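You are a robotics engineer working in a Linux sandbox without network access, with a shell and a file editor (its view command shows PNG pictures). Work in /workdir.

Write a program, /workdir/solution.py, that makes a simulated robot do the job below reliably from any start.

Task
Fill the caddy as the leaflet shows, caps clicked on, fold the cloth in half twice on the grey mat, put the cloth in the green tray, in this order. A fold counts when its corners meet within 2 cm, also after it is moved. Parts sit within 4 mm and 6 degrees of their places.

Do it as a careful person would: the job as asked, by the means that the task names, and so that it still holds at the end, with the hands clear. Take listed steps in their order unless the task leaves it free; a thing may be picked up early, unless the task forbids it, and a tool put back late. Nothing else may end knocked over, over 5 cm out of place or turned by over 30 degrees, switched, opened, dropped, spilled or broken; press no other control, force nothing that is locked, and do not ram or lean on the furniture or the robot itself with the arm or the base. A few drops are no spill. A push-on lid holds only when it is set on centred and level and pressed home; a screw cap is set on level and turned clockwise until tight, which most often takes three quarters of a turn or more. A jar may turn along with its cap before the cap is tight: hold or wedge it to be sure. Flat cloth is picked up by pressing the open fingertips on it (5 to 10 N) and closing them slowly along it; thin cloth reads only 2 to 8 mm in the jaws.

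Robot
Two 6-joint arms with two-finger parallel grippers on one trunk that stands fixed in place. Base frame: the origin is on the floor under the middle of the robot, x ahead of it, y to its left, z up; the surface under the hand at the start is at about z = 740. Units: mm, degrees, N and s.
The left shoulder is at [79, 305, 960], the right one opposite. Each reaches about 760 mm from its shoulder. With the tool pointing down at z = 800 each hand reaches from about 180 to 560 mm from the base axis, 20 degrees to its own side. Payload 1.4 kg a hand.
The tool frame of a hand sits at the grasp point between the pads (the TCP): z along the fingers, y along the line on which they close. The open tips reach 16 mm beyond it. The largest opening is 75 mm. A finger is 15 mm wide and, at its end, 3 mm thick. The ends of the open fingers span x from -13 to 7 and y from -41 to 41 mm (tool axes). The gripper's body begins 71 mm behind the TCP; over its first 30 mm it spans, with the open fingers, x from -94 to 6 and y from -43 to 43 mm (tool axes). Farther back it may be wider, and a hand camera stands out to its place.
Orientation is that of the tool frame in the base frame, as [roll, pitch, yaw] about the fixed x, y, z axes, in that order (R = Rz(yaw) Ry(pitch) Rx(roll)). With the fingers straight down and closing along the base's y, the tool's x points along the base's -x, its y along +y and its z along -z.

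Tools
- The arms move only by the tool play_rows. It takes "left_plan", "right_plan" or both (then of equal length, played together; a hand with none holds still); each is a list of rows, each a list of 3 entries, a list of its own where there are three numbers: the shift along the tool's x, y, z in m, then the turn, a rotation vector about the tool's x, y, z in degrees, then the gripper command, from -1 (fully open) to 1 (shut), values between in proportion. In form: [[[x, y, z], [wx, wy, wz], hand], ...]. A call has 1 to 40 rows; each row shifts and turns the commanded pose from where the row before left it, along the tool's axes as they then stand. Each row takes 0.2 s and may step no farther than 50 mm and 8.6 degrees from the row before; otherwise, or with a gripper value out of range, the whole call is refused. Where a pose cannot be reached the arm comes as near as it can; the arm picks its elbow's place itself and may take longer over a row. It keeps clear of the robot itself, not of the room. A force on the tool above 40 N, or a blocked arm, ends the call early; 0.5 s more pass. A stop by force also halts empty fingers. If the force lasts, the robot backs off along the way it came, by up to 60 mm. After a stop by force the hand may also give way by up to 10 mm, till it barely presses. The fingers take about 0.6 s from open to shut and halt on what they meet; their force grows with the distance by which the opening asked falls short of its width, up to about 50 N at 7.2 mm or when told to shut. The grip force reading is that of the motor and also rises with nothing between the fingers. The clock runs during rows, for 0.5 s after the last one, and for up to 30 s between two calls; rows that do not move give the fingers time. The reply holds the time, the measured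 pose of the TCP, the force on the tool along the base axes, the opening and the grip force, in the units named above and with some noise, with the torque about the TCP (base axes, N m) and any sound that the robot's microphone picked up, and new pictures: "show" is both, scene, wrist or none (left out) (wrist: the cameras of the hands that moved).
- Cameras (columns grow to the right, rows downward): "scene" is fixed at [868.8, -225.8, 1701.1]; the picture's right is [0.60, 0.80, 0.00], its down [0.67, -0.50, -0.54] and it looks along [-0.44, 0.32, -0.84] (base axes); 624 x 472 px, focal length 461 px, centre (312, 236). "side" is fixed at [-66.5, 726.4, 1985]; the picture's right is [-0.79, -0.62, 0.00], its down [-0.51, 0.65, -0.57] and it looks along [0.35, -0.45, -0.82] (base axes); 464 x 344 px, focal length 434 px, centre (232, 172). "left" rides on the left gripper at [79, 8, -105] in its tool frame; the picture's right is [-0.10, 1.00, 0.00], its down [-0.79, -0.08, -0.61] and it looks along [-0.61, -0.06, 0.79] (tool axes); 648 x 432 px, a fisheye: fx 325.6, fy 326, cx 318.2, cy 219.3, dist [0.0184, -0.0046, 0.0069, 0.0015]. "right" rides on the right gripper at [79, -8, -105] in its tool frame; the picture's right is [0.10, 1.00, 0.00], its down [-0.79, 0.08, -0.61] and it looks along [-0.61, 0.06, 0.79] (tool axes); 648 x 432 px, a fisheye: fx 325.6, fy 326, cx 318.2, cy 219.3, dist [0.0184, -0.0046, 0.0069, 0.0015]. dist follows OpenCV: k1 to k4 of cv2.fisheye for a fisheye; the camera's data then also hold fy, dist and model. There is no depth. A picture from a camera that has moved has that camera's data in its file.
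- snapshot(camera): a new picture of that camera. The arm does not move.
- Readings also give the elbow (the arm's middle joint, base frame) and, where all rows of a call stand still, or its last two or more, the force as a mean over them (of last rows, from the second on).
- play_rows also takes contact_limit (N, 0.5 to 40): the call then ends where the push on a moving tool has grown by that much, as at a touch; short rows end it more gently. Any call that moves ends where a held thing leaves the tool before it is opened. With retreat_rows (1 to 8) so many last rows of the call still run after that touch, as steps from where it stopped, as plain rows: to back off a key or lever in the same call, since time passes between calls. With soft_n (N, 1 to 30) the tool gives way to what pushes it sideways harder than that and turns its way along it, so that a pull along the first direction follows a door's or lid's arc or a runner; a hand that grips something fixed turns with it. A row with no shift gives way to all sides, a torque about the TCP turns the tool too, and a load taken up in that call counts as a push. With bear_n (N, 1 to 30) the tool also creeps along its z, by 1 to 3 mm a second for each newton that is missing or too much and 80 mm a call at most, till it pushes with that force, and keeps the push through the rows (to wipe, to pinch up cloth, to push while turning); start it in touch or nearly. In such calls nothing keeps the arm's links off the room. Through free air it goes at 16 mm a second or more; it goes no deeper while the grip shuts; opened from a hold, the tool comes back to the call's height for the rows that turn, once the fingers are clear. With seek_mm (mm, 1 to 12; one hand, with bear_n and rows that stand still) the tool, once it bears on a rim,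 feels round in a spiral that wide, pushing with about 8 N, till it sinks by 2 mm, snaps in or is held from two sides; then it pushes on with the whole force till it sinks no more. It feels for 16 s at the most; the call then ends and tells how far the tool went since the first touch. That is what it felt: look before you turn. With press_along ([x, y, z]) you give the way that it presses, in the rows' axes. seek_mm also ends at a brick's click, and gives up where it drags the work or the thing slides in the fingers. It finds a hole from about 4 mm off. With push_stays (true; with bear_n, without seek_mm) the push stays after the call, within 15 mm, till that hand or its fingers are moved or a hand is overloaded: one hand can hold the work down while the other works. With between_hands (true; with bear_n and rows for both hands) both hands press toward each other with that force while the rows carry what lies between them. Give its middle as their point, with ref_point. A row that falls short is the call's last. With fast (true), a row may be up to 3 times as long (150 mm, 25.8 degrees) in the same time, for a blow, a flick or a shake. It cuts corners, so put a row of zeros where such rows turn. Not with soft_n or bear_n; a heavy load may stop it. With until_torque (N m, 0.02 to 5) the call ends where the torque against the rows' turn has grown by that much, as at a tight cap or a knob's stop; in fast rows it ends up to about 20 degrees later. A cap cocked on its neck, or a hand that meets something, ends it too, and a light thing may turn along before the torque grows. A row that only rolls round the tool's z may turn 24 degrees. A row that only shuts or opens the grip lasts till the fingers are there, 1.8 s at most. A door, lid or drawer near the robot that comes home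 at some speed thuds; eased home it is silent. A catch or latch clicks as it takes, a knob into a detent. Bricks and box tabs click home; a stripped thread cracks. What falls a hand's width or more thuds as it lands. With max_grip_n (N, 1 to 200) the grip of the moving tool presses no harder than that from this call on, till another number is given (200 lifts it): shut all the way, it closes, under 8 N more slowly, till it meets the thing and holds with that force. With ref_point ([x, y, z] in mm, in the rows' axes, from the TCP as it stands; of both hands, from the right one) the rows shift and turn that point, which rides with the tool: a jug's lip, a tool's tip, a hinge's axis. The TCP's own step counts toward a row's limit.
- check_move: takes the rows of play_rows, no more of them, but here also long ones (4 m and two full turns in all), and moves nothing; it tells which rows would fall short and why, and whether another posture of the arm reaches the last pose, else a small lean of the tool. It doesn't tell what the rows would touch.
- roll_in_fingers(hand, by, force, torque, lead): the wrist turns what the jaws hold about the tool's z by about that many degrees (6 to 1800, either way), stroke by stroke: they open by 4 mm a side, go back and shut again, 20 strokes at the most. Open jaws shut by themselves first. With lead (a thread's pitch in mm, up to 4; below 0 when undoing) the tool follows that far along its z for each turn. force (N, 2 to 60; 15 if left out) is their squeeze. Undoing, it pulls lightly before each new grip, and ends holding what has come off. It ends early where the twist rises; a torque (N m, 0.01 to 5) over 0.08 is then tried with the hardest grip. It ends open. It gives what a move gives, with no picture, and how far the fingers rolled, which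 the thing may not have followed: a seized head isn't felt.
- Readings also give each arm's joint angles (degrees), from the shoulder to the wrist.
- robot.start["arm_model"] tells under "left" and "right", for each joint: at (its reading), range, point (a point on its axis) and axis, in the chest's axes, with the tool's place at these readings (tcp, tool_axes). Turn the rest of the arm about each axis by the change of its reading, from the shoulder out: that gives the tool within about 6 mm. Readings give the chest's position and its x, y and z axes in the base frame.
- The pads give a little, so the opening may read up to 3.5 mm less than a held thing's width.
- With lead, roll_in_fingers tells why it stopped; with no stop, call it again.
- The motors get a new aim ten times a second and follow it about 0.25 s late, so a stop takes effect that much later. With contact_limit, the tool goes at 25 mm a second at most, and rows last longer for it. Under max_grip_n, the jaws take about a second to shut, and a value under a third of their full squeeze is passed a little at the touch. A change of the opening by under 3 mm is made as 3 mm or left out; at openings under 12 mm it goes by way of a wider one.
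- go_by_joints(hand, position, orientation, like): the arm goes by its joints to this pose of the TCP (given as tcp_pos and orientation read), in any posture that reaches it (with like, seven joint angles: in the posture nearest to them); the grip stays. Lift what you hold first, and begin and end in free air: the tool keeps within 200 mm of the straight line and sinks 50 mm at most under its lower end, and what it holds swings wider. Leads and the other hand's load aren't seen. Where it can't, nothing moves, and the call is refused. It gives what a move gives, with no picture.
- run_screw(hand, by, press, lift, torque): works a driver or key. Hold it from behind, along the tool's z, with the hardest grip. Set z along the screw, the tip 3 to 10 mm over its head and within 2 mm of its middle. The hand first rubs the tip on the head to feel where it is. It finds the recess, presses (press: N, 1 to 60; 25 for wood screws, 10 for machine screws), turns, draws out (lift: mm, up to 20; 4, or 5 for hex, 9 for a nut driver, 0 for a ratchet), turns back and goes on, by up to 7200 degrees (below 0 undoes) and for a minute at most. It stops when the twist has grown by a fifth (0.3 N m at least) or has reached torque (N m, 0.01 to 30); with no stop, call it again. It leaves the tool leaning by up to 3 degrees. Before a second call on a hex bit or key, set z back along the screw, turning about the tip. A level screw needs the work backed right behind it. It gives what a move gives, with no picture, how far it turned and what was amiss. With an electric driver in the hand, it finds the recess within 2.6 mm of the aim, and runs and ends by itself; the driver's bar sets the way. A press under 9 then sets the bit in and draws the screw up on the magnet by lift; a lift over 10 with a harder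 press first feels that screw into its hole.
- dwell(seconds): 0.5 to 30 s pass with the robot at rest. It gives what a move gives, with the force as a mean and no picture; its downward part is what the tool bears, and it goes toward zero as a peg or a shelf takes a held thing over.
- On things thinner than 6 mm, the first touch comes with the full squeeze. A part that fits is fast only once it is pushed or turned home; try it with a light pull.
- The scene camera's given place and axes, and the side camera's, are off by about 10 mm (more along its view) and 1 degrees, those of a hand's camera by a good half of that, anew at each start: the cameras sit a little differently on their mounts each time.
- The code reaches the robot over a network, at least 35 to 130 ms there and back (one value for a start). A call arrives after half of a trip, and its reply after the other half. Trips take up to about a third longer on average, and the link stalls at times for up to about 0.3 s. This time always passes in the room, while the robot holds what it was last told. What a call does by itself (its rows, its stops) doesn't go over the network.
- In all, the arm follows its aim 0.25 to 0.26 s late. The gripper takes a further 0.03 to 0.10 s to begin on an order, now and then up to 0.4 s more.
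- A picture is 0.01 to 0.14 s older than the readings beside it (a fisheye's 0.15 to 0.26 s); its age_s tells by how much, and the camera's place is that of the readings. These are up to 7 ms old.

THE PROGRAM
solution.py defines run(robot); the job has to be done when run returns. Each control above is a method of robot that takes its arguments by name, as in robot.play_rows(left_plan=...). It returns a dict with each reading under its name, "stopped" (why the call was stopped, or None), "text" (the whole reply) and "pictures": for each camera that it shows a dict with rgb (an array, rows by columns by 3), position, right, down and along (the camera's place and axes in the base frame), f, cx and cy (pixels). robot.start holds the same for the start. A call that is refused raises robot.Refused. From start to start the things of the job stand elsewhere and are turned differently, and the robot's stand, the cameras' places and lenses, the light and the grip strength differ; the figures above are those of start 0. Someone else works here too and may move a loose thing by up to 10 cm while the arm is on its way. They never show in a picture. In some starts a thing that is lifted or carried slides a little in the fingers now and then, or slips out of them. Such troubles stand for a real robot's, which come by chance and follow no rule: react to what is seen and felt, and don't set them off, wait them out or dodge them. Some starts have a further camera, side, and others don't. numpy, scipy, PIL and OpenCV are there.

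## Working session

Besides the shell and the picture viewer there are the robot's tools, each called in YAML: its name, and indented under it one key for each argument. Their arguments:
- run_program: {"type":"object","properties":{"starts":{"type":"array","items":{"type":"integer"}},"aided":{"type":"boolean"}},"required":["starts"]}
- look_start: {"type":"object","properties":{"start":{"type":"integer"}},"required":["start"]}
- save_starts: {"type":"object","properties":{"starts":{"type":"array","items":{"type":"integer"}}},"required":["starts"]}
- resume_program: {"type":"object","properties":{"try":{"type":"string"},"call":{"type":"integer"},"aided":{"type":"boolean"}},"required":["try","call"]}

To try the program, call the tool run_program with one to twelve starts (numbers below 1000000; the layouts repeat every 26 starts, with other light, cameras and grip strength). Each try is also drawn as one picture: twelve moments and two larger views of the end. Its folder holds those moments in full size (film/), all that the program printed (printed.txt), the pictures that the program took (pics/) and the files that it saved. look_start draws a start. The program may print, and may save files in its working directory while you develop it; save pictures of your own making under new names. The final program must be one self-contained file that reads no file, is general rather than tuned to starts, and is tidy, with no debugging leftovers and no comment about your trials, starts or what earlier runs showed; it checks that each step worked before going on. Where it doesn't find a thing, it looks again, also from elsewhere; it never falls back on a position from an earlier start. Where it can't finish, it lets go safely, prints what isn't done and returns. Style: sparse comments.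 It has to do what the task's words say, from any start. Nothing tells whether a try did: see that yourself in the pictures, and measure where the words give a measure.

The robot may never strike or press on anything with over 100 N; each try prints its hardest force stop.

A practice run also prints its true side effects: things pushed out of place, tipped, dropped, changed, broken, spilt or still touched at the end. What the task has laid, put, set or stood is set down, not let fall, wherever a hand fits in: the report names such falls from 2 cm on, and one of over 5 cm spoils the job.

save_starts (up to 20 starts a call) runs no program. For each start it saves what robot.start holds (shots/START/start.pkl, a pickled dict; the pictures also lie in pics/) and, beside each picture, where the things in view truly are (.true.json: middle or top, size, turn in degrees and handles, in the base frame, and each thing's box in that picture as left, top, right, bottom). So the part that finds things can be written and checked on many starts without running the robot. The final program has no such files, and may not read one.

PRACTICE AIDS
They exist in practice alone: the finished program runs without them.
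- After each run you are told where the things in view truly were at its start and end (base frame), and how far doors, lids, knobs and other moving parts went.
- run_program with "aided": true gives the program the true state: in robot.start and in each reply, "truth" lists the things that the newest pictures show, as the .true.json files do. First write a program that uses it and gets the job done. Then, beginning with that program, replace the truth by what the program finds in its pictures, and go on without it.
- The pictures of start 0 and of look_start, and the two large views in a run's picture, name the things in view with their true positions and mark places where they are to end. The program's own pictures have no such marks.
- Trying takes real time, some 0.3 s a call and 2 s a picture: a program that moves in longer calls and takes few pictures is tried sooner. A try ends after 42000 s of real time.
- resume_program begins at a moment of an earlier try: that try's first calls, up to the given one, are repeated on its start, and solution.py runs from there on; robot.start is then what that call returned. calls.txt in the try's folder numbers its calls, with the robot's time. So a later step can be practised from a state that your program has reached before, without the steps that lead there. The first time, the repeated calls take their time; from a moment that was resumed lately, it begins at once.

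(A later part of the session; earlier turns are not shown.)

```bash
cd /workdir && cat src/f_things.py src/g_motion.py src/h_survey.py
```

```text
INKS = ('black', 'blue', 'red', 'green')
HUES = {'red': (1, 11), 'orange': (24, 9), 'yellow': (46, 9), 'green': (137, 25), 'blue': (226, 7.5), 'cloth': (214, 14)}
HOLES = {ink: np.array([-66. + 44 * k, 30., 46.]) for k, ink in enumerate(INKS)}
FLOOR, DECK = 4., 20.
POCKET, RING = np.array([-27., -20., FLOOR]), np.array([61., -20., FLOOR])
MARKER_LENGTH, CAP_LENGTH, CAP_SEAT = 128., 40., 100.


def painted(outline):
    """Edges that show from wherever they can be seen."""
    return np.concatenate([outline, outline[:, 2:], -outline[:, 2:]], 1)


def creases(points, tangent, one, other):
    """Edges that show only as the silhouette between two faces."""
    return np.stack(np.broadcast_arrays(points, tangent, one + other, one, other), -2).reshape(-1, 5, 3)


def lathe(profile, ends):
    """Edges of a coloured piece of revolution; each end is 'free' or borders on 'white'."""
    out, step = rot(2, np.arange(48) * 7.5)[..., 0], rot(2, 3.75)
    z, r = np.array(profile, float).T
    sides = [unit(out * (z[k + 1] - z[k]) - UP * (r[k + 1] - r[k])) for k in range(len(z) - 1)]
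    edges = []
    for k, side in enumerate(sides):
        a, b = out * r[k] + UP * z[k], out * r[k + 1] + UP * z[k + 1]
        n = int((z[k + 1] - z[k]) / 2)
        edges += [creases(a + (b - a) * (i + .5) / n, unit(b - a), side @ step, side @ step.T) for i in range(n)]
    for k, sign in ((0, -1), (-1, 1)):
        points, tangent, away = (out * r[k] + UP * z[k])[::2], np.cross(UP, out)[::2], sign * UP
        if ends[k] == 'free':
            edges.append(creases(points, tangent, sides[k][::2], away))
        elif ends[k] == 'white':
            edges.append(painted(np.stack(np.broadcast_arrays(points, tangent, away), 1)))
    return np.concatenate(edges)


def brick(x, y, z):
    edges = []
    for height, face in ((0, -UP), (z, UP)):
        points, tangent, side = np.moveaxis(rim(rectangle(-x, x, -y, y, height), 4), 1, 0)
        edges.append(creases(points, tangent, side, face))
    for a, b in ((1, 1), (1, -1), (-1, 1), (-1, -1)):
        edges.append(creases(np.linspace([a * x, b * y, 3], [a * x, b * y, z - 3], 6), UP, np.array([a, 0., 0.]), np.array([0., b, 0.])))
    return np.concatenate(edges)


def beads(z0, z1, radius):
    return np.array([[0, 0, z, radius] for z in np.linspace(z0 + radius, z1 - radius, int((z1 - z0) / radius))])


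class Shape:
    def __init__(self, edges, solids, balls=None):
        self.edges, self.solids, self.balls = edges, solids, balls

    def outline(self, eye):
        sight = eye - self.edges[:, 0]
        return self.edges[np.sum(sight * self.edges[:, 3], 1) * np.sum(sight * self.edges[:, 4], 1) < 0, :3]


MARKER = Shape(np.r_[lathe([(0, 8.5), (21.5, 8.5)], ('free', 'white')), lathe([(79.5, 8.6), (99, 8.6)], ('white', None)),
                     lathe([(102, 7), (110, 7), (121, 3)], (None, None))],
               [rod(0, 100, 8.5), rod(100, 113, 7), rod(113, MARKER_LENGTH, 4)], np.r_[beads(0, 112, 9), beads(110, MARKER_LENGTH, 5)])
CAP = Shape(lathe([(.4, 10), (CAP_LENGTH - .4, 10)], ('free', 'free')), [rod(.4, CAP_LENGTH - .4, 10)], beads(0, CAP_LENGTH, 10))
BOTTLE = Shape(lathe([(0, 18.25), (77, 18.25)], ('free', None)), [rod(0, 82, 18.25), rod(82, 102, 11), rod(102, 117, 7)],
               np.r_[beads(0, 90, 18.25), beads(88, 117, 10)])
ERASER = Shape(brick(54.3, 21.9, 29.8), [box(-54.5, 54.5, -22.2, 22.2, 0, 30)],
               np.array([[x, y, 15.5, 15.5] for x in np.linspace(-42, 42, 6) for y in (-9, 9)]))
CADDY = Shape(painted(np.concatenate([rim(circle(*hole, 9.5, 16), 9) for hole in HOLES.values()] + [
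    rim(rectangle(-90, 90, 10, 50, 46), 5, -1), rim(circle(*RING[:2], DECK, 20.3), 9), rim(rectangle(-84, 30, -44.5, 4.5, DECK), 5),
    rim(rectangle(-90, 90, -50, 40, DECK), 5, -1)])),
    [box(-90, 90, 10, 50, 0, 46), box(-90, 90, -50, 10, 0, DECK)])
TRAY = Shape(brick(101, 101, 30), [box(97, 102, -102, 102, 0, 30).at(flat(0, 0, 0, yaw)) for yaw in (0, 90, 180, 270)])


class Thing:
    def __init__(self, name, shape, colour=None):
        self.name, self.shape, self.colour = name, shape, colour
        self.pose = None

    def solids(self):
        return [solid.at(self.pose) for solid in self.shape.solids] if self.pose else []


def hidden(points, eye, solids, margin):
    rays = points[:, None] + unit(eye - points)[:, None] * np.arange(2., 150, 3)[:, None]
    return gap(solids, np.dstack([rays, np.zeros(rays.shape[:2])]), 3.) < margin


def fit(shape, pose, views, spread, reaches=(8, 4, 2), others=(), held=False):
    """Moves a shape onto its edges in the views; returns its pose and the share of its outline that was found."""
    x, spread = np.zeros(6), np.array(spread, float)
    moved = lambda x: Pose(pose.p + x[:3], turn(x[3:]) @ pose.R)
    for reach in reaches:
        terms, expected = [], 0
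        for view in views:
            frame = view.tool if held else Pose()
            where = frame * moved(x)
            eye = where.inv().carry(view.pose.p[None])[0]
            outline = shape.outline(eye)
            outline = outline[view.sees(where.carry(outline[:, 0])) & ~hidden(outline[:, 0], eye, shape.solids, -.7)]
            outline = outline[~hidden(where.carry(outline[:, 0]), view.pose.p, others, 2)]
            if len(outline):
                uv, normal, strength = view.edges(placed(outline, where), reach)
                good = strength > .025
                terms.append((view, frame, outline[good, 0], uv[good], normal[good], np.minimum(strength[good] / .12, 1)))
                expected += len(outline)
        if expected < 12:
            return pose, 0.
        misses = lambda x: np.concatenate([np.sum((view.pixels((frame * moved(x)).carry(points)) - uv) * normal, 1)
                                           for view, frame, points, uv, normal, _ in terms])
        trust = np.concatenate([term[-1] for term in terms])
        for leeway in (.6 * reach, .4 * reach, .3 * reach):
            miss = misses(x)
            weight = trust / (1 + (miss / leeway) ** 2) / .7
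            J = np.stack([misses(x + 1e-3 * e) - miss for e in np.eye(6)], 1) * weight[:, None] / 1e-3
            x -= np.linalg.solve(J.T @ J + np.diag(spread ** -2), J.T @ (weight * miss) + x / spread ** 2)
    return moved(x), float(np.sum(np.abs(misses(x)) < 1.2) / expected)


def tint(colour, name):
    """How surely pixels have that colour, from 0 to 1; NaN stays."""
    if name == 'black':
        return np.clip((.48 - colour.max(-1)) * 7, 0, 1) * np.clip((.16 - np.ptp(colour, axis=-1)) * 15, 0, 1)
    if name == 'white':
        return np.clip((colour.min(-1) - .55) * 6, 0, 1) * np.clip((.2 - np.ptp(colour, axis=-1)) * 12, 0, 1)
    hsv = cv2.cvtColor(np.float32(np.nan_to_num(colour)).reshape(-1, 1, 3), cv2.COLOR_RGB2HSV).reshape(colour.shape)
    hue, width = HUES[name]
    return np.clip(3.5 - 3 * np.abs(wrap(hsv[..., 0] - hue)) / width, 0, 1) * np.clip((hsv[..., 1] - .22) * 7, 0, 1) + 0 * colour[..., 0]


def patch(x, y, x0, x1, half):
    return (x >= x0) & (x <= x1) & (np.abs(y) <= half)


def lying(x, y, z, yaw):
    return Pose([x, y, z], rot(2, yaw) @ rot(1, 90))


def guesses(thing, views, grid, count=3):
    """Likely poses of a thing that rests on the table, from its colours as seen from above."""
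    def evidence(z, name=thing.colour):
        return consensus(tint(grid.layers(views, z), name), .4)

    def blob(x0, x1, half, fringe=7):
        return lambda x, y: share(patch(x, y, x0, x1, half)) - .7 * share(
            patch(x, y, x0 - 2 * fringe, x1 + 2 * fringe, half + 2 * fringe) & ~patch(x, y, x0 - fringe, x1 + fringe, half + fringe))

    def best(terms, yaws, apart=15):
        return [peak[1:] for peak in grid.peaks(*grid.search(terms, yaws), count, apart) if peak[0] > .3]

    if thing.shape is MARKER:
        terms = [(evidence(TABLE + 12), 80, lambda x, y: .4 * share(patch(x, y, -62, -43, 7)) + .4 * share(patch(x, y, 20, 42, 7))
                  + .2 * share(patch(x, y, 42, 58, 4)) - .7 * share(patch(x, y, -34, 12, 8)) - .4 * share(patch(x, y, 48, 64, 14) & (np.abs(y) > 8))),
                 (evidence(TABLE + 14, 'white') - 1, 80, lambda x, y: .4 * share(patch(x, y, -34, 12, 5)))]
        return [lying(x, y, TABLE + 12, yaw) * Pose(-64 * UP) for x, y, yaw in best(terms, np.arange(0, 360, 5))]
    if thing.shape is CAP:
        return [lying(x, y, TABLE + 10, yaw) * Pose(-20 * UP) for x, y, yaw in best([(evidence(TABLE + 10), 50, blob(-20, 20, 10))], np.arange(0, 180, 7.5))]
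    if thing.shape is BOTTLE:
        disc = lambda x, y: (share(np.hypot(x, y) < 18) - .5 * share(np.abs(np.hypot(x, y) - 27) < 6)) / 3
        return [flat(x, y, TABLE) for x, y, _ in best([(evidence(TABLE + z), 40, disc) for z in (8, 40, 72)], [0])]
    if thing.shape is ERASER:
        return [flat(x, y, TABLE, yaw) for x, y, yaw in best([(evidence(TABLE + 30), 90, blob(-55, 55, 22.5, 6))], np.arange(0, 180, 4))]
    if thing.shape is TRAY:
        return [flat(x, y, TABLE, yaw) for x, y, yaw in best([(evidence(TABLE + 18), 190, blob(-101, 101, 101, 14))], np.arange(-45, 45, 5))]
    off = lambda x, y: np.hypot(wrap(x + 22, 44), y)
    row = lambda x, y: share(patch(x, y, -88, 88, 18) & (off(x, y) > 12)) - share((off(x, y) < 8) & (np.abs(x) < 88))
    light = consensus(grid.layers(views, TABLE + 46).min(-1))
    rows = best([(1.4 * light, 95, row)], np.arange(0, 180, 2), 12)
    return [flat(x, y, TABLE, yaw + flip) * Pose([0, -30, 0]) for x, y, yaw in rows for flip in (0, 180)]


def boards(points, chance):
    """Solids for the leaning leaflets, from the points that were measured on them."""
    found = []
    while len(points) >= 8:
        triples = points[chance.integers(len(points), size=(1500, 3))]
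        normals = unit(np.cross(triples[:, 1] - triples[:, 0], triples[:, 2] - triples[:, 0]))
        on = (np.abs(np.sum((points - triples[:, :1]) * normals[:, None], -1)) < 3) & (np.abs(np.abs(normals[:, 2:]) - .5) < .3)
        on &= norm(points - triples[:, :1]) < 480
        on = on[on.sum(1).argmax()]
        if on.sum() < 8:
            break
        middle = points[on].mean(0)
        normal = np.linalg.svd(points[on] - middle)[2][2]
        normal *= np.sign(normal[2])
        level = unit(np.cross(UP, normal))
        face = Pose(middle, np.c_[level, np.cross(normal, level), normal])
        across, foot = (points[on] - middle) @ level, (TABLE - middle[2]) / face.R[2, 1]
        spare = max((440 - np.ptp(across)) / 2, 20)
        found.append(box(across.min() - spare, across.max() + spare, foot, foot + 340, -120, 2).at(face))
        points = points[found[-1].distance(points) > 15]
    return found


def cloth_outline(views, grid, z):
    """Points round the cloth as seen from above, if it lies at that height."""
    blue = np.uint8(cv2.GaussianBlur(np.float32(consensus(tint(grid.layers(views, z), 'cloth'))), (3, 3), 0) > .5)
    blue = cv2.morphologyEx(blue, cv2.MORPH_OPEN, np.ones((3, 3), np.uint8))
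    contour = max(cv2.findContours(blue, cv2.RETR_EXTERNAL, cv2.CHAIN_APPROX_NONE)[0], key=cv2.contourArea, default=None)
    if contour is None or cv2.contourArea(contour) * grid.step ** 2 < 5000:
        raise Stuck('the cloth was not found')
    return grid.corner + grid.step * contour[:, 0, ::-1]


def area(polygon):
    x, y = polygon[..., 0], polygon[..., 1]
    return np.sum(x * np.roll(y, -1, -1) - y * np.roll(x, -1, -1), -1) / 2


def corners_of(outline):
    """The four points of an outline that enclose the most, anticlockwise."""
    hull = cv2.approxPolyDP(cv2.convexHull(np.float32(outline)), 1., True)[:, 0]
    fours = hull[list(combinations(range(len(hull)), 4))]
    return np.float64(fours[area(fours).argmax()])
PARK = {'left': np.array([10., -28., 98., 85., 0., 0.]), 'right': np.array([-25., -28., 98., 85., 0., 0.])}
EFFORT = np.array([1.5, 1.5, 1., .7, .7, .4])
ROBOT = [box(-100, 170, -430, 430, 785, 860), rod(860, 1800, 50)] + [rod(-100, 40, 62).at(Pose(p)) for p in SHOULDER.values()]


def jaw(width):
    return float(np.clip(1 - 2 * width / OPEN, -1, 1))


def resample(values, times):
    return np.stack([np.interp(times, np.arange(len(values)), column) for column in np.transpose(values)], -1)


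class Motion:
    """Moves the arms among the obstacles."""

    def __init__(self, robot):
        self.robot = robot
        self.left, self.right = self.arms = [Arm(side, robot.start) for side in ('left', 'right')]
        self.fixtures, self.things = [], []
        self.chance = np.random.default_rng(1)

    def other(self, arm):
        return self.right if arm is self.left else self.left

    def scenery(self, skip=()):
        return [solid for thing in self.things if thing not in skip and all(thing is not arm.held for arm in self.arms)
                for solid in thing.solids()]

    def obstacles(self, arm, skip=()):
        return self.fixtures + [solid.at(arm.base) for solid in ROBOT] + self.scenery(skip)

    def play(self, orders, grips=None, **options):
        """Sends each arm its motor orders, cut into rows that the robot accepts."""
        sizes = [np.maximum(norm(shift) / 42, norm(swing) / 7.5) for shift, swing in (arm.steps(o) for arm, o in orders.items())]
        times = np.concatenate([k + np.arange(1, n + 1) / n for k, n in enumerate(np.max(sizes, 0).astype(int) + 1)])
        rows = {arm: resample(np.c_[np.r_[[arm.order], o], np.r_[arm.grip, [arm.grip] * len(o) if grips is None else grips]], times)
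                for arm, o in orders.items()}
        for part in np.array_split(np.arange(len(times)), (len(times) + 39) // 40):
            plans = {arm.side + '_plan': arm.rows(r[part, :6], r[part, 6]) for arm, r in rows.items()}
            reply = self.robot.play_rows(**plans, **options)
            for arm, r in rows.items():
                arm.order, arm.grip = r[part[-1], :6], r[part[-1], 6]
                arm.read(reply)
            if reply['stopped'] or 'fell short' in reply['text'] or 'out of reach' in reply['text']:
                for arm in rows:
                    arm.order = arm.q.copy()
                raise Halted(reply['stopped'] or 'a pose was out of reach')
        return reply

    def follow(self, paths, free=True):
        """Takes the arms along paths of joint angles; in free air, what they miss corrects the next orders."""
        self.play({arm: arm.orders(path) for arm, path in paths.items()})
        for arm, path in paths.items():
            if free:
                arm.order = arm.order + .4 * np.clip(arm.q - path[-1], -1.5, 1.5)

    def glide(self, arm, goal, step=20., free=True):
        path = arm.line(goal, step)
        if slack(path).min() < -1:
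            raise Stuck('a straight move is out of reach')
        self.follow({arm: path}, free)

    def nudge(self, arm, shift, point=(0., 0., 0.), rows=1, free=True):
        """Shifts a point of the tool a little, by the three strong joints, which move more finely than the wrist."""
        change = np.linalg.solve(arm.levers(point)[:, :3], shift)
        moved = np.r_[np.abs(change) > .025, [False] * 3]
        path = arm.q + np.outer(np.arange(1, rows + 1) / rows, np.r_[change, 0, 0, 0] * moved)
        self.play({arm: np.where(moved, arm.orders(path), arm.order)})
        if free:
            arm.order = arm.order + .5 * moved * np.clip(arm.q - path[-1], -1, 1)

    def settle(self, arm, target, point=(0., 0., 0.), within=.7, tries=4):
        for _ in range(tries):
            miss = target - (arm.tool() * Pose(point)).p
            if norm(miss * [1, 1, .5]) < within:
                break
            self.nudge(arm, miss, point, int(norm(miss) / 10) + 1)

    def grip(self, arms, width, rows=3, **options):
        return self.play({arm: [arm.order] * rows for arm in arms}, [jaw(width)] * rows, **options)

    def bearing_on(self, arm, force, point):
        """Motor orders with which a point of the tool pushes with a force on what it touches."""
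        give = np.degrees(force @ arm.levers(point)) / STIFFNESS
        arm.lead = np.sign(give)
        return arm.q + give + STICTION * np.tanh(give / .3)

    def look(self, arm):
        reply = self.play({arm: [arm.order]}, show='wrist')
        return View(arm, reply['pictures'][arm.side]['rgb'])

    def route(self, arm, goal, margin=25.):
        """Joint angles to pass on a free way to the goal."""
        solids, load = self.obstacles(arm) + self.other(arm).solids(), arm.load()
        ends = np.array([arm.q, goal])
        tools = arm.tool(ends)
        near = gap(solids, arm.balls(ends, arm.opening, load), margin)

        def clear(q):
            way = norm(arm.tool(q).p[:, None] - tools.p)
            need = np.minimum((near + .2 * way).min(1), margin) - 2
            return (gap(solids, arm.balls(q, arm.opening, load), margin) >= need) & (slack(q) >= min(0, slack(ends).min()))

        nodes = [ends - [0, lift, 0, 0, 0, 0] for lift in (5, 10, 17, 25, 35)]
        nodes += [arm.joints(tools.shifted(way * d)) for d in (30, 70, 130) for way in (UP, -tools.R[..., 2], UP - tools.R[..., 2])]
        nodes += [np.c_[ends[:, 0], [PARK[arm.side][1:]] * 2]]
        nodes += [ends - [0, 12, 0, 0, 0, 0] + self.chance.normal(0, 12, (2, 6)) / EFFORT for _ in range(20)]
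        nodes = np.concatenate(nodes)
        nodes = nodes[slack(nodes) > 0]
        nodes = np.r_[ends, nodes[clear(nodes)]]
        cost, passed = norm((nodes[:, None] - nodes) * EFFORT) + 4, set()
        while True:
            length, before = sparse.csgraph.dijkstra(cost, False, 1, True)
            if np.isinf(length[0]):
                raise Stuck('there is no free way for the arm')
            way = [0]
            while way[-1] != 1:
                way.append(before[way[-1]])
            for a, b in zip(way, way[1:]):
                if (a, b) not in passed and not clear(np.linspace(nodes[a], nodes[b], int(cost[a, b] / 1.5) + 2)).all():
                    cost[a, b] = cost[b, a] = 0
                    break
                passed.add((a, b))
            else:
                return nodes[way[1:]]

    def travel(self, arm, goal):
        if np.abs(goal - arm.q).max() > 1:
            self.follow({arm: arm.sweep(self.route(arm, goal))})

    def park(self, arm):
        self.travel(arm, PARK[arm.side])
def spot_cloth(picture):
    """Rough place of the cloth in a picture of a fixed camera."""
    red, green, blue = np.moveaxis(picture['rgb'].astype(float), -1, 0)
    count, _, stats, centres = cv2.connectedComponentsWithStats(np.uint8((blue > 1.5 * red) & (blue > 1.1 * green) & (blue > 50)))
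    if count < 2 or stats[1:, 4].max() < (picture['f'] / 15) ** 2:
        return None
    u, v = (centres[1 + stats[1:, 4].argmax()] - [picture['cx'], picture['cy']]) / picture['f']
    ray = np.array(picture['along']) + u * np.array(picture['right']) + v * np.array(picture['down'])
    return picture['position'] + ray * (MAT - picture['position'][2]) / ray[2]


class Survey(Motion):
    """Calibrates the arms and keeps track of what is on the table."""

    def outlooks(self, arm, centre, count, scatter=140.):
        """Joint angles, unlike one another, at which the hand's camera looks down on a part of the table."""
        draw = lambda low, high: self.chance.uniform(low, high, 8000)
        tools = Pose(np.c_[draw(260, 620), centre[1] + draw(-260, 260), draw(925, 1060)], aim(draw(-70, 70), draw(-20, 45), draw(-25, 25)))
        q, eye, ray = arm.joints(tools), (tools * arm.mount).p, tools.R @ unit([-.45, 0, .9])
        miss = norm((eye + ray * ((TABLE - eye[:, 2:]) / ray[:, 2:]) - centre)[:, :2])
        good = np.nonzero((slack(q) > 6) & (ray[:, 2] < -.4) & (q[:, 1] > -25))[0]
        good = good[np.argsort(miss[good])][:600]
        good = good[gap(self.obstacles(arm) + self.other(arm).solids(), arm.balls(q[good], OPEN, arm.load())) > 25]
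        q = q[good[:max(np.sum(miss[good] < scatter), 3 * count)]]
        picked = [0]
        while len(picked) < min(count, len(q)):
            picked.append(int(norm((q[:, None] - q[picked]) * [1.5, 1, 1, 1, 1.5, .7]).min(1).argmax()))
        return list(q[picked]) if len(q) else []

    def tour(self, arm, centre, count, scatter=140.):
        self.park(self.other(arm))
        stops, views = self.outlooks(arm, centre, count, scatter), []
        while stops:
            self.travel(arm, stops.pop(int(np.argmin([norm(q - arm.q) for q in stops]))))
            views.append(self.look(arm))
        return views

    def calibrate(self):
        self.fixtures = [box(170, 2000, -2000, 2000, 0, 875)]
        self.park(self.right)
        self.park(self.left)
        cameras = [name for name in ('scene', 'side') if name in self.robot.start['pictures']]
        spots = (spot_cloth(self.robot.snapshot(camera=name)['pictures'][name]) for name in cameras * 2)
        middle = next((spot for spot in spots if spot is not None), None)
        if middle is None:
            raise Stuck('the cloth was not found')
        self.fixtures += [box(765, 2000, -2000, 2000, 0, 2000), box(-2000, 2000, middle[1] + 640, 2000, 0, 2000)]
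        self.mat, self.views, self.landmarks = None, {}, []
        for arm, side in ((self.left, 230), (self.right, -120)):
            for attempt in range(3):
                self.views[arm] = self.tour(arm, middle + [40, side, 0], 18 + 4 * attempt, 160)
                calibration = Calibration(arm, self.views[arm])
                try:
                    self.mat = calibration.solve(self.mat)
                    break
                except Stuck:
                    calibration.undo()
            else:
                raise Stuck(f'the {arm.side} camera could not be calibrated')
            self.landmarks += list(calibration.landmarks())

    def on_mat(self, x, y, z=0.):
        return self.mat.carry(np.array([[x, y, z]], float))[0]

    def locate(self, thing, views):
        """Searches the views for a thing; tells whether it was found."""
        x, y, _ = self.mat.p
        grid = Map(x - 300, x + 400, y - 560, y + 60, 4) if thing.shape is TRAY else Map(x - 290, x + 310, y - 150, y + 590, 2)
        best = None, .55
        for guess in guesses(thing, views, grid):
            near = sorted((view for view in views if view.sees(guess.p[None])[0]), key=lambda view: norm(view.pose.p - guess.p))
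            best = max(best, fit(thing.shape, guess, near[:6], [10, 10, 3, 1, 1, 10]), key=lambda found: found[1])
        thing.pose, thing.score = best
        return thing.pose is not None

    def furnish(self):
        self.mat = self.mat * flat(0, 0, 0, -90 * round(bearing(self.mat.R[:, 0]) / 90))
        self.caddy, self.tray = Thing('caddy', CADDY), Thing('tray', TRAY, 'green')
        self.bottle, self.eraser = Thing('bottle', BOTTLE, 'orange'), Thing('eraser', ERASER, 'yellow')
        self.markers = [Thing(ink + ' marker', MARKER, ink) for ink in INKS]
        self.caps = [Thing(ink + ' cap', CAP, ink) for ink in INKS]
        self.things = [self.caddy, self.tray, self.bottle, self.eraser] + self.markers + self.caps
        points = np.array(self.landmarks)
        points = points[(points[:, 2] > TABLE + 20) & (self.mat.inv().carry(points)[:, 0] > MAT_HALF)]
        self.fixtures = [box(-2000, 2000, -2000, 2000, 0, TABLE), box(-2000, 2000, 760, 2000, -800, 1300).at(self.mat)] + boards(points, self.chance)
        for thing in self.things:
            self.locate(thing, self.views[self.right if thing is self.tray else self.left])
```

```bash
cd /workdir && cat dev/rec.py dev/cl.py dev/cl4.py dev/cl5.py dev/cl6.py build.py mock.py show.py off.py
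```

```text
import pickle, time, os, traceback, glob, io
np.set_printoptions(precision=1, suppress=True, linewidth=200)
class Rec:
    def __init__(self, robot, n0=0):
        self._r = robot; self.n = n0; self.start = robot.start; self.Refused = robot.Refused
        self._f = open('log.pkl', 'wb'); self._t = open('text.txt', 'w'); self.truth = {}; self.last = robot.start
        self._save('start', {}, robot.start)
    def _save(self, name, kw, r):
        r2 = dict(r)
        r2['pictures'] = {k: {**{a: b for a, b in v.items() if a != 'rgb'}, 'png': cv2.imencode('.png', v['rgb'])[1]} for k, v in r.get('pictures', {}).items()} if name == 'start' else list(r.get('pictures', {}))
        pickle.dump((self.n, name, kw, r2), self._f); self._f.flush()
        for t in r.get('truth') or []: self.truth[t['name']] = t
        extra = [l for l in r.get('text', '').split('\n') if l and not l.startswith(('left_', 'right_', 'chest', 'clock', 'left joints', 'right joints'))]
        print(self.n, name, {k: (len(v) if k.endswith('plan') else v) for k, v in kw.items()}, r.get('clock'), r.get('stopped'), extra, file=self._t, flush=True)
    def __getattr__(self, name):
        f = getattr(self._r, name)
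        def g(**kw):
            self.n += 1
            r = f(**kw); self._save(name, kw, r)
            if 'clock' in r and name != 'check_move': self.last = r
            return r
        return g
_out = []
def log(*a):
    if not _out: _out.append(open('out.txt', 'w'))
    print(*a, file=_out[0], flush=True)
def _png(b): return cv2.imdecode(b, 1)
def _blank(c): return c.__new__(c)
class _P(pickle.Pickler):
    def __init__(s, f):
        super().__init__(f); s.names = {id(v): k for k, v in globals().items() if isinstance(v, (type, Shape)) and k[0] != '_' or k in ('_png', '_blank')}
    def persistent_id(s, o):
        if isinstance(o, Rec): return 'robot'
        if isinstance(o, View) : o.__dict__.pop('colour', None); o.__dict__.pop('dullness', None); o.__dict__.pop('clear', None)
        return s.names.get(id(o))
def dump(o, path):
    with open(path, 'wb') as f: _P(f).dump(o)
def undump(path, robot=None):
    class U(pickle.Unpickler):
        def persistent_load(s, k): return robot if k == 'robot' else globals()[k]
    return U(open(path, 'rb')).load()
def checkpoint(bench, tag=''):
    r = bench.robot
    dump(bench.__dict__, 'ck_%d_%s_%s.pkl' % (r.n, tag, r.last.get('clock'))); log('checkpoint', r.n, tag)
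def restore(cls, robot):
    st = robot.start; best = None
    for f in sorted(glob.glob('/workdir/runs/*/ck_*_%s.pkl' % st['clock'])):
        d = undump(f, robot)
        miss = sum(np.abs(a.q - joints_of(st, a.side)).max() for a in d['arms'])
        if best is None or miss <= best[0]: best = miss, f, d
    b = cls.__new__(cls); b.__dict__.update(best[2]); robot.n = int(os.path.basename(best[1]).split('_')[1]); log('restored', best[1], best[0])
    return b
def fingertip(R):
    return np.array([.75 - 6.25 * np.clip(R[2, 0] / .1, -1, 1), 0, 16])
def touching(spot, R):
    return Pose(spot - R @ fingertip(R), R)
def tipped(R, way, lean):
    return turn(-lean * np.cross(UP, way)) @ R
def level(p, z=MAT): return np.r_[p[:2], z]
class Lab(Survey):
    def shot(self, tag, cams=('scene',)):
        for c in cams:
            r = self.robot.snapshot(camera=c); cv2.imwrite('s_%03d_%s.png' % (self.robot.n, tag), r['pictures'][c]['rgb'][..., ::-1])
        self.tell(tag)
    def tell(self, tag):
        C = self.corners(); t = self.robot.truth['cloth']
        log(tag, C.round().astype(int).tolist(), 'top', t.get('top_z'), 'open', t.get('lies_open'), 'd03 d12 d01 d32', np.round([norm(C[i] - C[j]) for i, j in ((0, 3), (1, 2), (0, 1), (3, 2))]))
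    def setup(self):
        if not self.things: self.furnish()
        self.robot.snapshot(camera='scene'); T = self.robot.truth; m = T['grey mat']['top']
        self.W = self.mat * flat(m[0], m[1], MAT).inv()
    def corners(self):
        return self.W.carry(np.array(self.robot.truth['cloth']['own_corners']))
    def peek(self, tag, arms=None):
        arms = arms or self.arms
        r = self.play({a: [a.order] for a in arms}, show='wrist')
        for a in arms: cv2.imwrite('v_%03d_%s_%s.png' % (self.robot.n, tag, a.side[0]), r['pictures'][a.side]['rgb'][..., ::-1])
        self.tell(tag); return [View(a, r['pictures'][a.side]['rgb']) for a in arms]
    def ground(self, p):
        return MAT if np.abs(self.mat.inv().carry(p[None])[0, :2]).max() < MAT_HALF + 2 else TABLE
    def scoop(self, arm, edge, way, R, h=20, out=12, force=10, rows=10, bias=1., anchor=1.):
        w = h + out; mid = edge + way * (h - out) / 2
        zi, zo = self.ground(edge + way * h) + bias, self.ground(edge - way * out)
        R = tipped(R, way, np.degrees((zi - zo) / w)); tip = fingertip(R); spot = level(mid, (zi + zo) / 2)
        self.travel(arm, arm.joints(touching(spot + 30 * UP, R))); self.grip([arm], w)
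        self.glide(arm, touching(spot + 7 * UP, R)); self.settle(arm, spot + 5 * UP, tip, 1.2)
        self.nudge(arm, -6 * UP, tip, free=False)
        self.play({arm: np.linspace(arm.order, self.bearing_on(arm, -force * UP, tip), 4)[1:]}); p0 = (arm.tool() * Pose(tip)).p
        for k in range(5):
            try:
                dq = np.r_[np.linalg.solve(arm.levers(tip)[:, :3], way * anchor * arm.opening / 2), 0, 0, 0]; n = max(int(rows * arm.opening / w), 1); t = np.r_[np.arange(1, n + 1) / n, 1, 1]
                o = arm.order if k == 0 else self.bearing_on(arm, -force * UP, tip); g0 = jaw(arm.opening)
                self.play({arm: o + np.outer(t, dq)}, g0 + t * (1 - g0)); break
            except Halted as e: log('halt', arm.opening)
        self.play({arm: np.linspace(arm.order, arm.q, 4)[1:]}); arm.lead[:] = 0
        log(arm.side, 'pinch z %.1f' % p0[2], 'slid %.1f' % (((arm.tool() * Pose(tip)).p - p0) @ way), 'opening', arm.opening)
        return arm.opening > 1.
    def carry(self, goals, step=15):
        n = int(max(max(norm(g.p - a.tool().p) / step, norm(turn_of(a.tool().R.T @ g.R)) / 4) for a, g in goals.items())) + 1
        paths = {a: a.joints(a.tool().toward(g, np.arange(1, n + 1) / n)) for a, g in goals.items()}
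        if min(slack(p).min() for p in paths.values()) < 0: log('SLACK', [slack(p).min() for p in paths.values()])
        try: self.follow(paths)
        except Halted as e: log('halt', e); self.follow({a: p[-1:] for a, p in paths.items()})
    def reach(self, arm, spot, R, way, leans=range(0, 70, 3), room=3):
        for lean in leans:
            T = touching(spot, tipped(R, way, lean))
            if slack(arm.joints(T)) > room: return T
        raise Stuck('no reach')
    def rel(self, tag, way, idx):
        C = self.corners()
        for a, i in idx.items():
            d = C[i] - (a.tool() * Pose(fingertip(a.tool().R))).p; log('  ', tag, a.side, 'corner-tip', np.array([d @ way, d @ np.cross(UP, way), d[2]]), a.opening)
    def follow(self, paths, free=True):
        for k in range(4):
            try: return super().follow(paths, free)
            except Halted as e:
                if 'held thing' not in str(e): raise
                log('lost'); paths = {a: p[norm(p - a.q).argmin():] for a, p in paths.items()}; n = min(map(len, paths.values())); paths = {a: p[-n:] for a, p in paths.items()}
def variant(V):
    f = '/workdir/tmp/variant'; k = int(open(f).read()); open(f, 'w').write(str(k + 1)); log('VARIANT', k, V[k % len(V)]); return V[k % len(V)]
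def run(robot):
    robot = Rec(robot); b = restore(Lab, robot)
    try:
        P = variant([dict(h=20, cv=10, short=14, F=10)])
        b.setup(); NL, NR, FR, FL = [level(c) for c in b.corners()]; b.tell('start')
        u = unit(FL + FR - NL - NR); v = np.cross(UP, u); L = 306
        R = {b.left: aim(bearing(u) - 90, 8), b.right: aim(bearing(u) + 90, 8)}; sg = {b.left: 1, b.right: -1}; src = {b.left: NL, b.right: NR}
        for a in b.arms:
            for k in range(3):
                c = level(b.corners()[int(a is b.right)])
                if b.scoop(a, c - sg[a] * v * P['cv'], u, R[a], P['h'] + 6 * k, 12, P['F']): break
                b.glide(a, a.tool().shifted(25 * UP)); b.peek('miss', [a])
        b.carry({a: a.tool().shifted(40 * UP + 20 * u) for a in b.arms}); b.peek('lift'); b.rel('lift', u, {b.left: 0, b.right: 1})
        u0 = b.mat.R[:, 0]; v0 = b.mat.R[:, 1]; far = b.on_mat(-20, 0); R = {b.left: aim(bearing(u0) - 90, 8), b.right: aim(bearing(u0) + 90, 8)}
        half = norm(b.left.tool().p - b.right.tool().p) / 2 - 4
        hold = far - 200 * u0 + 185 * UP
        for k in range(3):
            b.carry({a: b.reach(a, hold + sg[a] * v0 * half, R[a], u0) for a in b.arms}); b.peek('drag')
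            NL, NR, FR, FL = [level(c) for c in b.corners()]; ex = ((FL + FR) / 2 - far) @ u0
            if ex < 15: break
            hold = hold - ex * u0
        b.shot('dragged'); v = unit(FL - FR); u = np.cross(v, UP); dst = {b.left: FL - v * P['cv'], b.right: FR + v * P['cv']}
        R = {b.left: aim(bearing(u) - 90, 8), b.right: aim(bearing(u) + 90, 8)}
        for back, up in ((150, 130), (80, 62), (P['short'], 7)):
            G = {a: b.reach(a, dst[a] - back * u + up * UP, R[a], u) for a in b.arms}; b.carry(G)
        log('lean', [np.degrees(np.arcsin(g.R[:, 2] @ u)) for g in G.values()]); b.peek('laid'); b.rel('laid', u, {b.left: 0, b.right: 1})
        b.grip(b.arms, 30); b.peek('open')
        b.carry({a: a.tool().shifted(50 * UP) for a in b.arms}); b.peek('up')
        b.park(b.left); b.park(b.right); b.shot('end'); checkpoint(b, 'fold1')
    except Exception: print(traceback.format_exc()[-600:])
def run(robot):
    robot = Rec(robot); b = restore(Lab, robot)
    try:
        P = variant([dict(cv=[10]), dict(cv=[70]), dict(cv=[10, 138])]); h, short = 22, 8
        b.setup(); C = b.corners(); b.tell('start')
        A = level(C[[0, 3]].mean(0)); B = level(C[[1, 2]].mean(0)); u = unit(B - A); v = np.cross(UP, u)
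        A = A + u * min((C[[0, 3]] - A) @ u)
        if len(P['cv']) == 1: arms = [b.left]; R = {b.left: aim(bearing(v), 30)}
        else: arms = [b.left, b.right]; R = {b.left: aim(bearing(v), 15), b.right: aim(bearing(v), 55)}
        cv = dict(zip(arms, P['cv']))
        for a in arms[::-1]:
            for k in range(3):
                if b.scoop(a, A - v * cv[a], u, R[a], h + 6 * k, 12, 10): break
                b.glide(a, a.tool().shifted(25 * UP)); b.peek('miss', [a])
        b.carry({a: a.tool().shifted(40 * UP + 25 * u) for a in arms}); b.peek('lift', arms); b.rel('lift', u, {b.left: 0}); b.rel('lift', u, {b.left: 3})
        for back, up in ((150, 125), (80, 65), (short, 12)):
            G = {a: b.reach(a, B - v * cv[a] - back * u + up * UP, R[a], u) for a in arms}; b.carry(G)
            if back == 150: b.shot('apex')
        log('lean', [np.degrees(np.arcsin(g.R[:, 2] @ u)) for g in G.values()]); b.peek('laid', arms)
        b.grip(arms, 20); b.peek('open', arms)
        b.carry({a: a.tool().shifted(50 * UP) for a in arms}); b.peek('up', arms)
        b.park(b.left); b.park(b.right); b.shot('end'); checkpoint(b, 'fold2')
    except Exception: print(traceback.format_exc()[-600:])
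def run(robot):
    robot = Rec(robot); b = restore(Lab, robot)
    try:
        D = dict(h=22, out=12, force=10, rows=10, bias=1., anchor=1., pitch=0, cv=14)
        VV = variant([[{}, dict(h=32), dict(force=18, bias=2), dict(h=40, out=-3, anchor=0)], [dict(h=40, out=-4, anchor=0, bias=0, cv=18), dict(h=34, anchor=2), dict(pitch=10, h=30), dict(rows=4, h=30)]])
        b.setup()
        for V in VV:
          for a, idx, oth in ((b.left, [0, 3], [1, 2]), (b.right, [1, 2], [0, 3])):
            P = {**D, **V}; C = b.corners(); A = level(C[idx].mean(0)); u = unit(level(C[oth].mean(0)) - A); v = np.cross(UP, u) * (1 if a is b.left else -1)
            A = A + u * min((C[idx] - A) @ u) + v * min((C[idx] - A) @ v)
            log('==', V, a.side, 'top-bottom', np.array([(C[idx[0]] - C[idx[1]]) @ w for w in (u, v, UP)]))
            pitch, cv = P.pop('pitch'), P.pop('cv')
            b.scoop(a, A - v * cv, u, aim(bearing(v), pitch), **P); T = a.tool()
            b.carry({a: T.shifted(35 * UP + 15 * u)}); b.peek('lift', [a]); log('   z', b.corners()[idx, 2], a.opening)
            b.carry({a: T.shifted(7 * UP - 6 * u)}); b.grip([a], 24); b.carry({a: a.tool().shifted(40 * UP - 10 * u)}); b.peek('up', [a])
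    except Exception: print(traceback.format_exc()[-300:])
import sys,glob
parts=[open(f).read().strip('\n') for f in sorted(glob.glob('/workdir/src/[a-z]_*.py'))]
def join(parts): return '\n\n\n'.join(parts)+'\n'
open('/workdir/lib.py','w').write(join(parts+[open('/workdir/dev/rec.py').read()]))
if len(sys.argv)>1 and sys.argv[1]=='final': open('/workdir/solution.py','w').write(join(parts))
elif len(sys.argv)>1: open('/workdir/solution.py','w').write(join(parts+[open('/workdir/dev/'+f+'.py').read() for f in ['rec']+sys.argv[1:]]))
# mock.py RUN CALL : smoke-tests solution.py on a kinematic stand-in (pictures are stale)
import sys,os,pickle,json,shutil,importlib.util,numpy as np,camlib
from off import load,start_of,inverse,slack,pose_of,turn,Rotation,SHOULDER
run,call=sys.argv[1],int(sys.argv[2]);s=int(run.split('start')[1])
st0=camlib.start(s);last=[r for n,name,kw,r in load(f'runs/{run}/log.pkl') if n<=call and 'left_tcp_pos' in r][-1];T=list(camlib.truth(s).values())
class Mock:
    class Refused(Exception):pass
    def __init__(m): m.s=dict(last);m.s['pictures']=st0['pictures'];m.start=dict(m.s);m.n=0
    def snapshot(m,camera): return dict(pictures=st0['pictures'],truth=T,text='')
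    def check_move(m,**k): return dict(text='every row is in reach',stopped=None)
    def play_rows(m,left_plan=None,right_plan=None,**k):
        for side,plan in(('left',left_plan),('right',right_plan)):
            if plan is None: continue
            assert 1<=len(plan)<=40;p,R=pose_of(m.s,side)
            for d,w,g in plan:
                assert np.linalg.norm(d)<=.05 and np.linalg.norm(w)<=8.6 and abs(g)<=1,(d,w,g)
                p=p+R@d*1000;R=R@turn(w)
            q=inverse(side,p,R);z=-1 if side=='left' else 1
            m.s.update({side+'_tcp_pos':p.tolist(),side+'_orientation':Rotation.from_matrix(R).as_euler('xyz',degrees=True).tolist(),side+'_grip_width':max(2,(1-g)*37.5),side+'_joint angles':[z*q[0],q[1],0,q[2],q[3],90-z*q[4],z*q[5]]})
        m.s['clock']+=1;return dict(m.s,stopped=None,text='',truth=T)
v=open('tmp/variant').read();os.makedirs('tmp/mock',exist_ok=True);os.chdir('tmp/mock')
import runpy;runpy.run_path('/workdir/solution.py')['run'](Mock());open('/workdir/tmp/variant','w').write(v);print(open('out.txt').read()[-int(sys.argv[3]) if len(sys.argv)>3 else -300:])
import sys,glob,cv2
from mont import mont
# show.py out cols scale crop(x0,y0,x1,y1|-) patterns...
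cols,scale,crop=int(sys.argv[1]),float(sys.argv[2]),sys.argv[3]
F=sum([sorted(glob.glob(p)) for p in sys.argv[4:]],[]);ims=[cv2.imread(f) for f in F]
if crop!='-': x0,y0,x1,y1=map(int,crop.split(','));ims=[i[y0:y1,x0:x1].copy() for i in ims]
mont(ims,cols,'tmp/a.png',scale,[f.split('/')[-1][:-4] for f in F])
from lib import *
import pickle,glob,sys,time
from mont import mont
import camlib
np.set_printoptions(precision=2,suppress=True,linewidth=170)
def load(f):
    f=open(f,'rb');L=[]
    while True:
        try:L.append(pickle.load(f))
        except EOFError:return L
def start_of(d):
    st=load(d+'/log.pkl')[0][3]
    for p in st['pictures'].values(): p['rgb']=cv2.imdecode(p['png'],1)
    return st
def survey(d,side,sel=slice(None)):
    arm=Arm(side,start_of(d));V=[]
    for s,q,o,rgb in pickle.load(open(d+'/survey.pkl','rb'))[0]:
        if s==side: arm.q,arm.opening=q,o;V.append(View(arm,rgb))
    return arm,V[sel]
def cal(s,side='left'): return pickle.load(open(f'tmp/cal_{s}_{side}.pkl','rb'))
def to_world(mat,T):
    m=T['grey mat']['top'];return mat*flat(m[0],m[1],MAT).inv()
def bench(run,tag='cal',cls=None):
    f=sorted(glob.glob(f'/workdir/runs/{run}/ck_*_{tag}_*.pkl'),key=lambda f:int(f.split('ck_')[1].split('_')[0]))[-1]
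    cls=cls or globals().get('Job') or Survey
    b=cls.__new__(cls);b.__dict__.update(undump(f));return b
def ortho(views,x0,x1,y0,y1,step,z=742):
    g=Map(x0,x1,y0,y1,step);L=g.layers(views,z)
    im=np.stack([consensus(L[...,k]) for k in (2,1,0)],-1)
    return np.ascontiguousarray(np.uint8(np.clip(im[::-1,::-1]*220,0,255))),lambda p:(int((y1-p[1])/step),int((x1-p[0])/step))
```

```bash
cd /workdir && ls runs | tail -20 && ls runs/017_start3 && cat runs/017_start3/out.txt && cat runs/021_start3/out.txt | head -60 && python3 -c "
import camlib,json
T=camlib.truth(3)
print(json.dumps(T['cloth'])); print(json.dumps(T['green tray']) if 'green tray' in T else T.keys())"
```

```text
007_start12
007_start16
008_start8
009_start8
010_start6
011_start1
011_start18
011_start3
011_start6
012_start3
013_start3
014_start3
015_start18
016_start3
017_start3
018_start3
019_start3
020_start3
021_start3
022_start3
calls.txt
ck_110_fold1_215.1.pkl
film
film.png
log.pkl
out.txt
pics
printed.txt
s_099_dragged.png
s_110_end.png
solution.py
text.txt
v_096_lift_l.png
v_096_lift_r.png
v_098_drag_l.png
v_098_drag_r.png
v_103_laid_l.png
v_103_laid_r.png
v_105_open_l.png
v_105_open_r.png
v_107_up_l.png
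v_107_up_r.png
restored /workdir/runs/011_start3/ck_77_cal_149.5.pkl 0.26747522315334094
VARIANT 1 {'h': 20, 'cv': 10, 'short': 14, 'F': 10}
start [[265, 101, 743], [323, -199, 743], [624, -136, 743], [570, 148, 743]] top 758.0 open 0.99 d03 d12 d01 d32 [309. 308. 306. 289.]
left pinch z 740.7 slid 8.8 opening 1.7
right pinch z 741.9 slid 8.5 opening 1.4
lift [[297, 110, 791], [349, -189, 794], [616, -148, 743], [561, 155, 743]] top 799.0 open 0.9 d03 d12 d01 d32 [272. 275. 304. 308.]
   lift left corner-tip [-1.3  9.7  0.8] 1.7
   lift right corner-tip [-0.4 -6.7  6.7] 1.4
drag [[235, 146, 928], [236, -137, 933], [439, -151, 743], [433, 157, 743]] top 937.0 open 0.71 d03 d12 d01 d32 [271. 278. 283. 308.]
dragged [[235, 146, 928], [236, -137, 933], [439, -151, 743], [433, 157, 743]] top 937.0 open 0.71 d03 d12 d01 d32 [271. 278. 283. 308.]
lean [np.float64(2.4627103267592044e-16), np.float64(7.476523052814286e-16)]
laid [[415, 155, 753], [423, -146, 759], [439, -151, 743], [433, 157, 743]] top 763.0 open 0.52 d03 d12 d01 d32 [ 21.  23. 301. 308.]
   laid left corner-tip [-0.8  9.6  0.3] 1.7
   laid right corner-tip [-0.6 -5.9  7.5] 1.4
open [[406, 152, 744], [420, -147, 745], [439, -151, 743], [433, 157, 743]] top 757.0 open 0.52 d03 d12 d01 d32 [ 27.  20. 299. 308.]
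up [[424, 151, 745], [433, -147, 747], [439, -151, 743], [433, 157, 743]] top 757.0 open 0.52 d03 d12 d01 d32 [ 11.   8. 298. 308.]
end [[424, 151, 745], [433, -147, 747], [439, -151, 743], [433, 157, 743]] top 757.0 open 0.52 d03 d12 d01 d32 [ 11.   8. 298. 308.]
checkpoint 110 fold1
restored /workdir/runs/017_start3/ck_110_fold1_215.1.pkl 0.22893525645247514
VARIANT 0 [{}, {'h': 32}, {'force': 18, 'bias': 2}, {'h': 40, 'out': -3, 'anchor': 0}]
== {} left top-bottom [ 5.8 -9.1  2. ]
left pinch z 742.9 slid 7.7 opening 0.0
lost
lift [[427, 150, 745], [433, -147, 747], [439, -151, 743], [432, 157, 743]] top 757.0 open 0.52 d03 d12 d01 d32 [  9.   8. 297. 308.]
   z [745. 743.] 0.0
up [[427, 150, 745], [433, -147, 747], [439, -151, 743], [432, 157, 743]] top 757.0 open 0.52 d03 d12 d01 d32 [  9.   8. 297. 308.]
== {} right top-bottom [ 4.1 -5.9  4. ]
right pinch z 742.0 slid 9.6 opening 1.7
lift [[442, 144, 744], [436, -121, 785], [439, -150, 743], [432, 157, 743]] top 790.0 open 0.5 d03 d12 d01 d32 [ 16.  51. 268. 307.]
   z [785. 743.] 1.7
up [[444, 143, 743], [433, -157, 758], [440, -150, 743], [432, 157, 743]] top 763.0 open 0.53 d03 d12 d01 d32 [ 18.  18. 301. 307.]
== {'h': 32} left top-bottom [13.9 12.1  0. ]
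left pinch z 743.0 slid 7.0 opening 2.0
lift [[439, 124, 794], [443, -147, 749], [440, -150, 743], [428, 153, 743]] top 795.0 open 0.5 d03 d12 d01 d32 [ 60.   7. 275. 303.]
   z [794. 743.] 2.0
up [[433, 160, 748], [447, -141, 749], [440, -150, 743], [428, 153, 743]] top 764.0 open 0.51 d03 d12 d01 d32 [ 10.  13. 301. 303.]
== {'h': 32} right top-bottom [8.7 7.4 6. ]
right pinch z 742.1 slid 10.7 opening 2.0
lift [[437, 155, 745], [450, -113, 794], [439, -147, 743], [428, 153, 743]] top 795.0 open 0.49 d03 d12 d01 d32 [  9.  62. 273. 300.]
   z [794. 743.] 2.0
up [[442, 150, 746], [447, -154, 748], [439, -147, 743], [428, 153, 743]] top 762.0 open 0.51 d03 d12 d01 d32 [ 15.  12. 304. 300.]
== {'force': 18, 'bias': 2} left top-bottom [ 3.4 13.9  3. ]
left pinch z 741.4 slid 6.5 opening 2.5
lift [[438, 126, 795], [469, -114, 747], [438, -147, 743], [418, 127, 784]] top 798.0 open 0.49 d03 d12 d01 d32 [ 23.  45. 247. 278.]
   z [795. 784.] 2.5
up [[425, 176, 744], [471, -107, 746], [439, -142, 743], [430, 162, 744]] top 763.0 open 0.52 d03 d12 d01 d32 [ 15.  48. 287. 304.]
== {'force': 18, 'bias': 2} right top-bottom [31.9 35.1  3. ]
halt 0.0
right pinch z 739.4 slid 6.3 opening 0.0
lift [[425, 175, 744], [472, -109, 746], [432, -138, 743], [432, 159, 743]] top 760.0 open 0.52 d03 d12 d01 d32 [ 17.  49. 288. 297.]
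   z [746. 743.] 0.0
up [[425, 175, 744], [472, -109, 746], [432, -138, 743], [432, 159, 743]] top 760.0 open 0.52 d03 d12 d01 d32 [ 17.  49. 288. 297.]
== {'h': 40, 'out': -3, 'anchor': 0} left top-bottom [-16.5  -5.7   1. ]
halt 26.6
left pinch z 742.9 slid 2.8 opening 2.2
lift [[423, 136, 776], [479, -91, 746], [432, -139, 743], [432, 159, 748]] top 792.0 open 0.5 d03 d12 d01 d32 [ 37.  67. 236. 298.]
   z [776. 748.] 2.2
up [[423, 178, 761], [479, -91, 746], [432, -139, 743], [432, 159, 744]] top 765.0 open 0.52 d03 d12 d01 d32 [ 27.  67. 275. 298.]
== {'h': 40, 'out': -3, 'anchor': 0} right top-bottom [43.1 51.5  3. ]
halt 28.6
right pinch z 741.7 slid 2.8 opening 0.0
lift [[423, 177, 762], [481, -103, 747], [432, -139, 743], [433, 159, 744]] top 763.0 open 0.53 d03 d12 d01 d32 [ 27.  61. 286. 298.]
   z [747. 743.] 0.0
up [[423, 177, 762], [481, -103, 747], [432, -139, 743], [433, 159, 744]] top 763.0 open 0.53 d03 d12 d01 d32 [ 27.  61. 286. 298.]
{"name": "cloth", "centre": [473.0, -29.0, 744.0], "corners": [[598.0, 139.0, 743.0], [293.0, 92.0, 743.0], [351.0, -208.0, 743.0], [652.0, -145.0, 743.0]], "top_z": 758.0, "own_corners": [[293.0, 92.0, 743.0], [351.0, -208.0, 743.0], [652.0, -145.0, 743.0], [598.0, 139.0, 743.0]], "lies_open": 0.99, "box": [-8, 99, 183, 301]}
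dict_keys(['marker caddy', 'black marker', 'blue marker', 'red marker', 'green marker', 'board eraser', 'board spray bottle', 'black marker cap', 'blue marker cap', 'red marker cap', 'green marker cap', 'cloth', 'grey mat', 'tray'])
```

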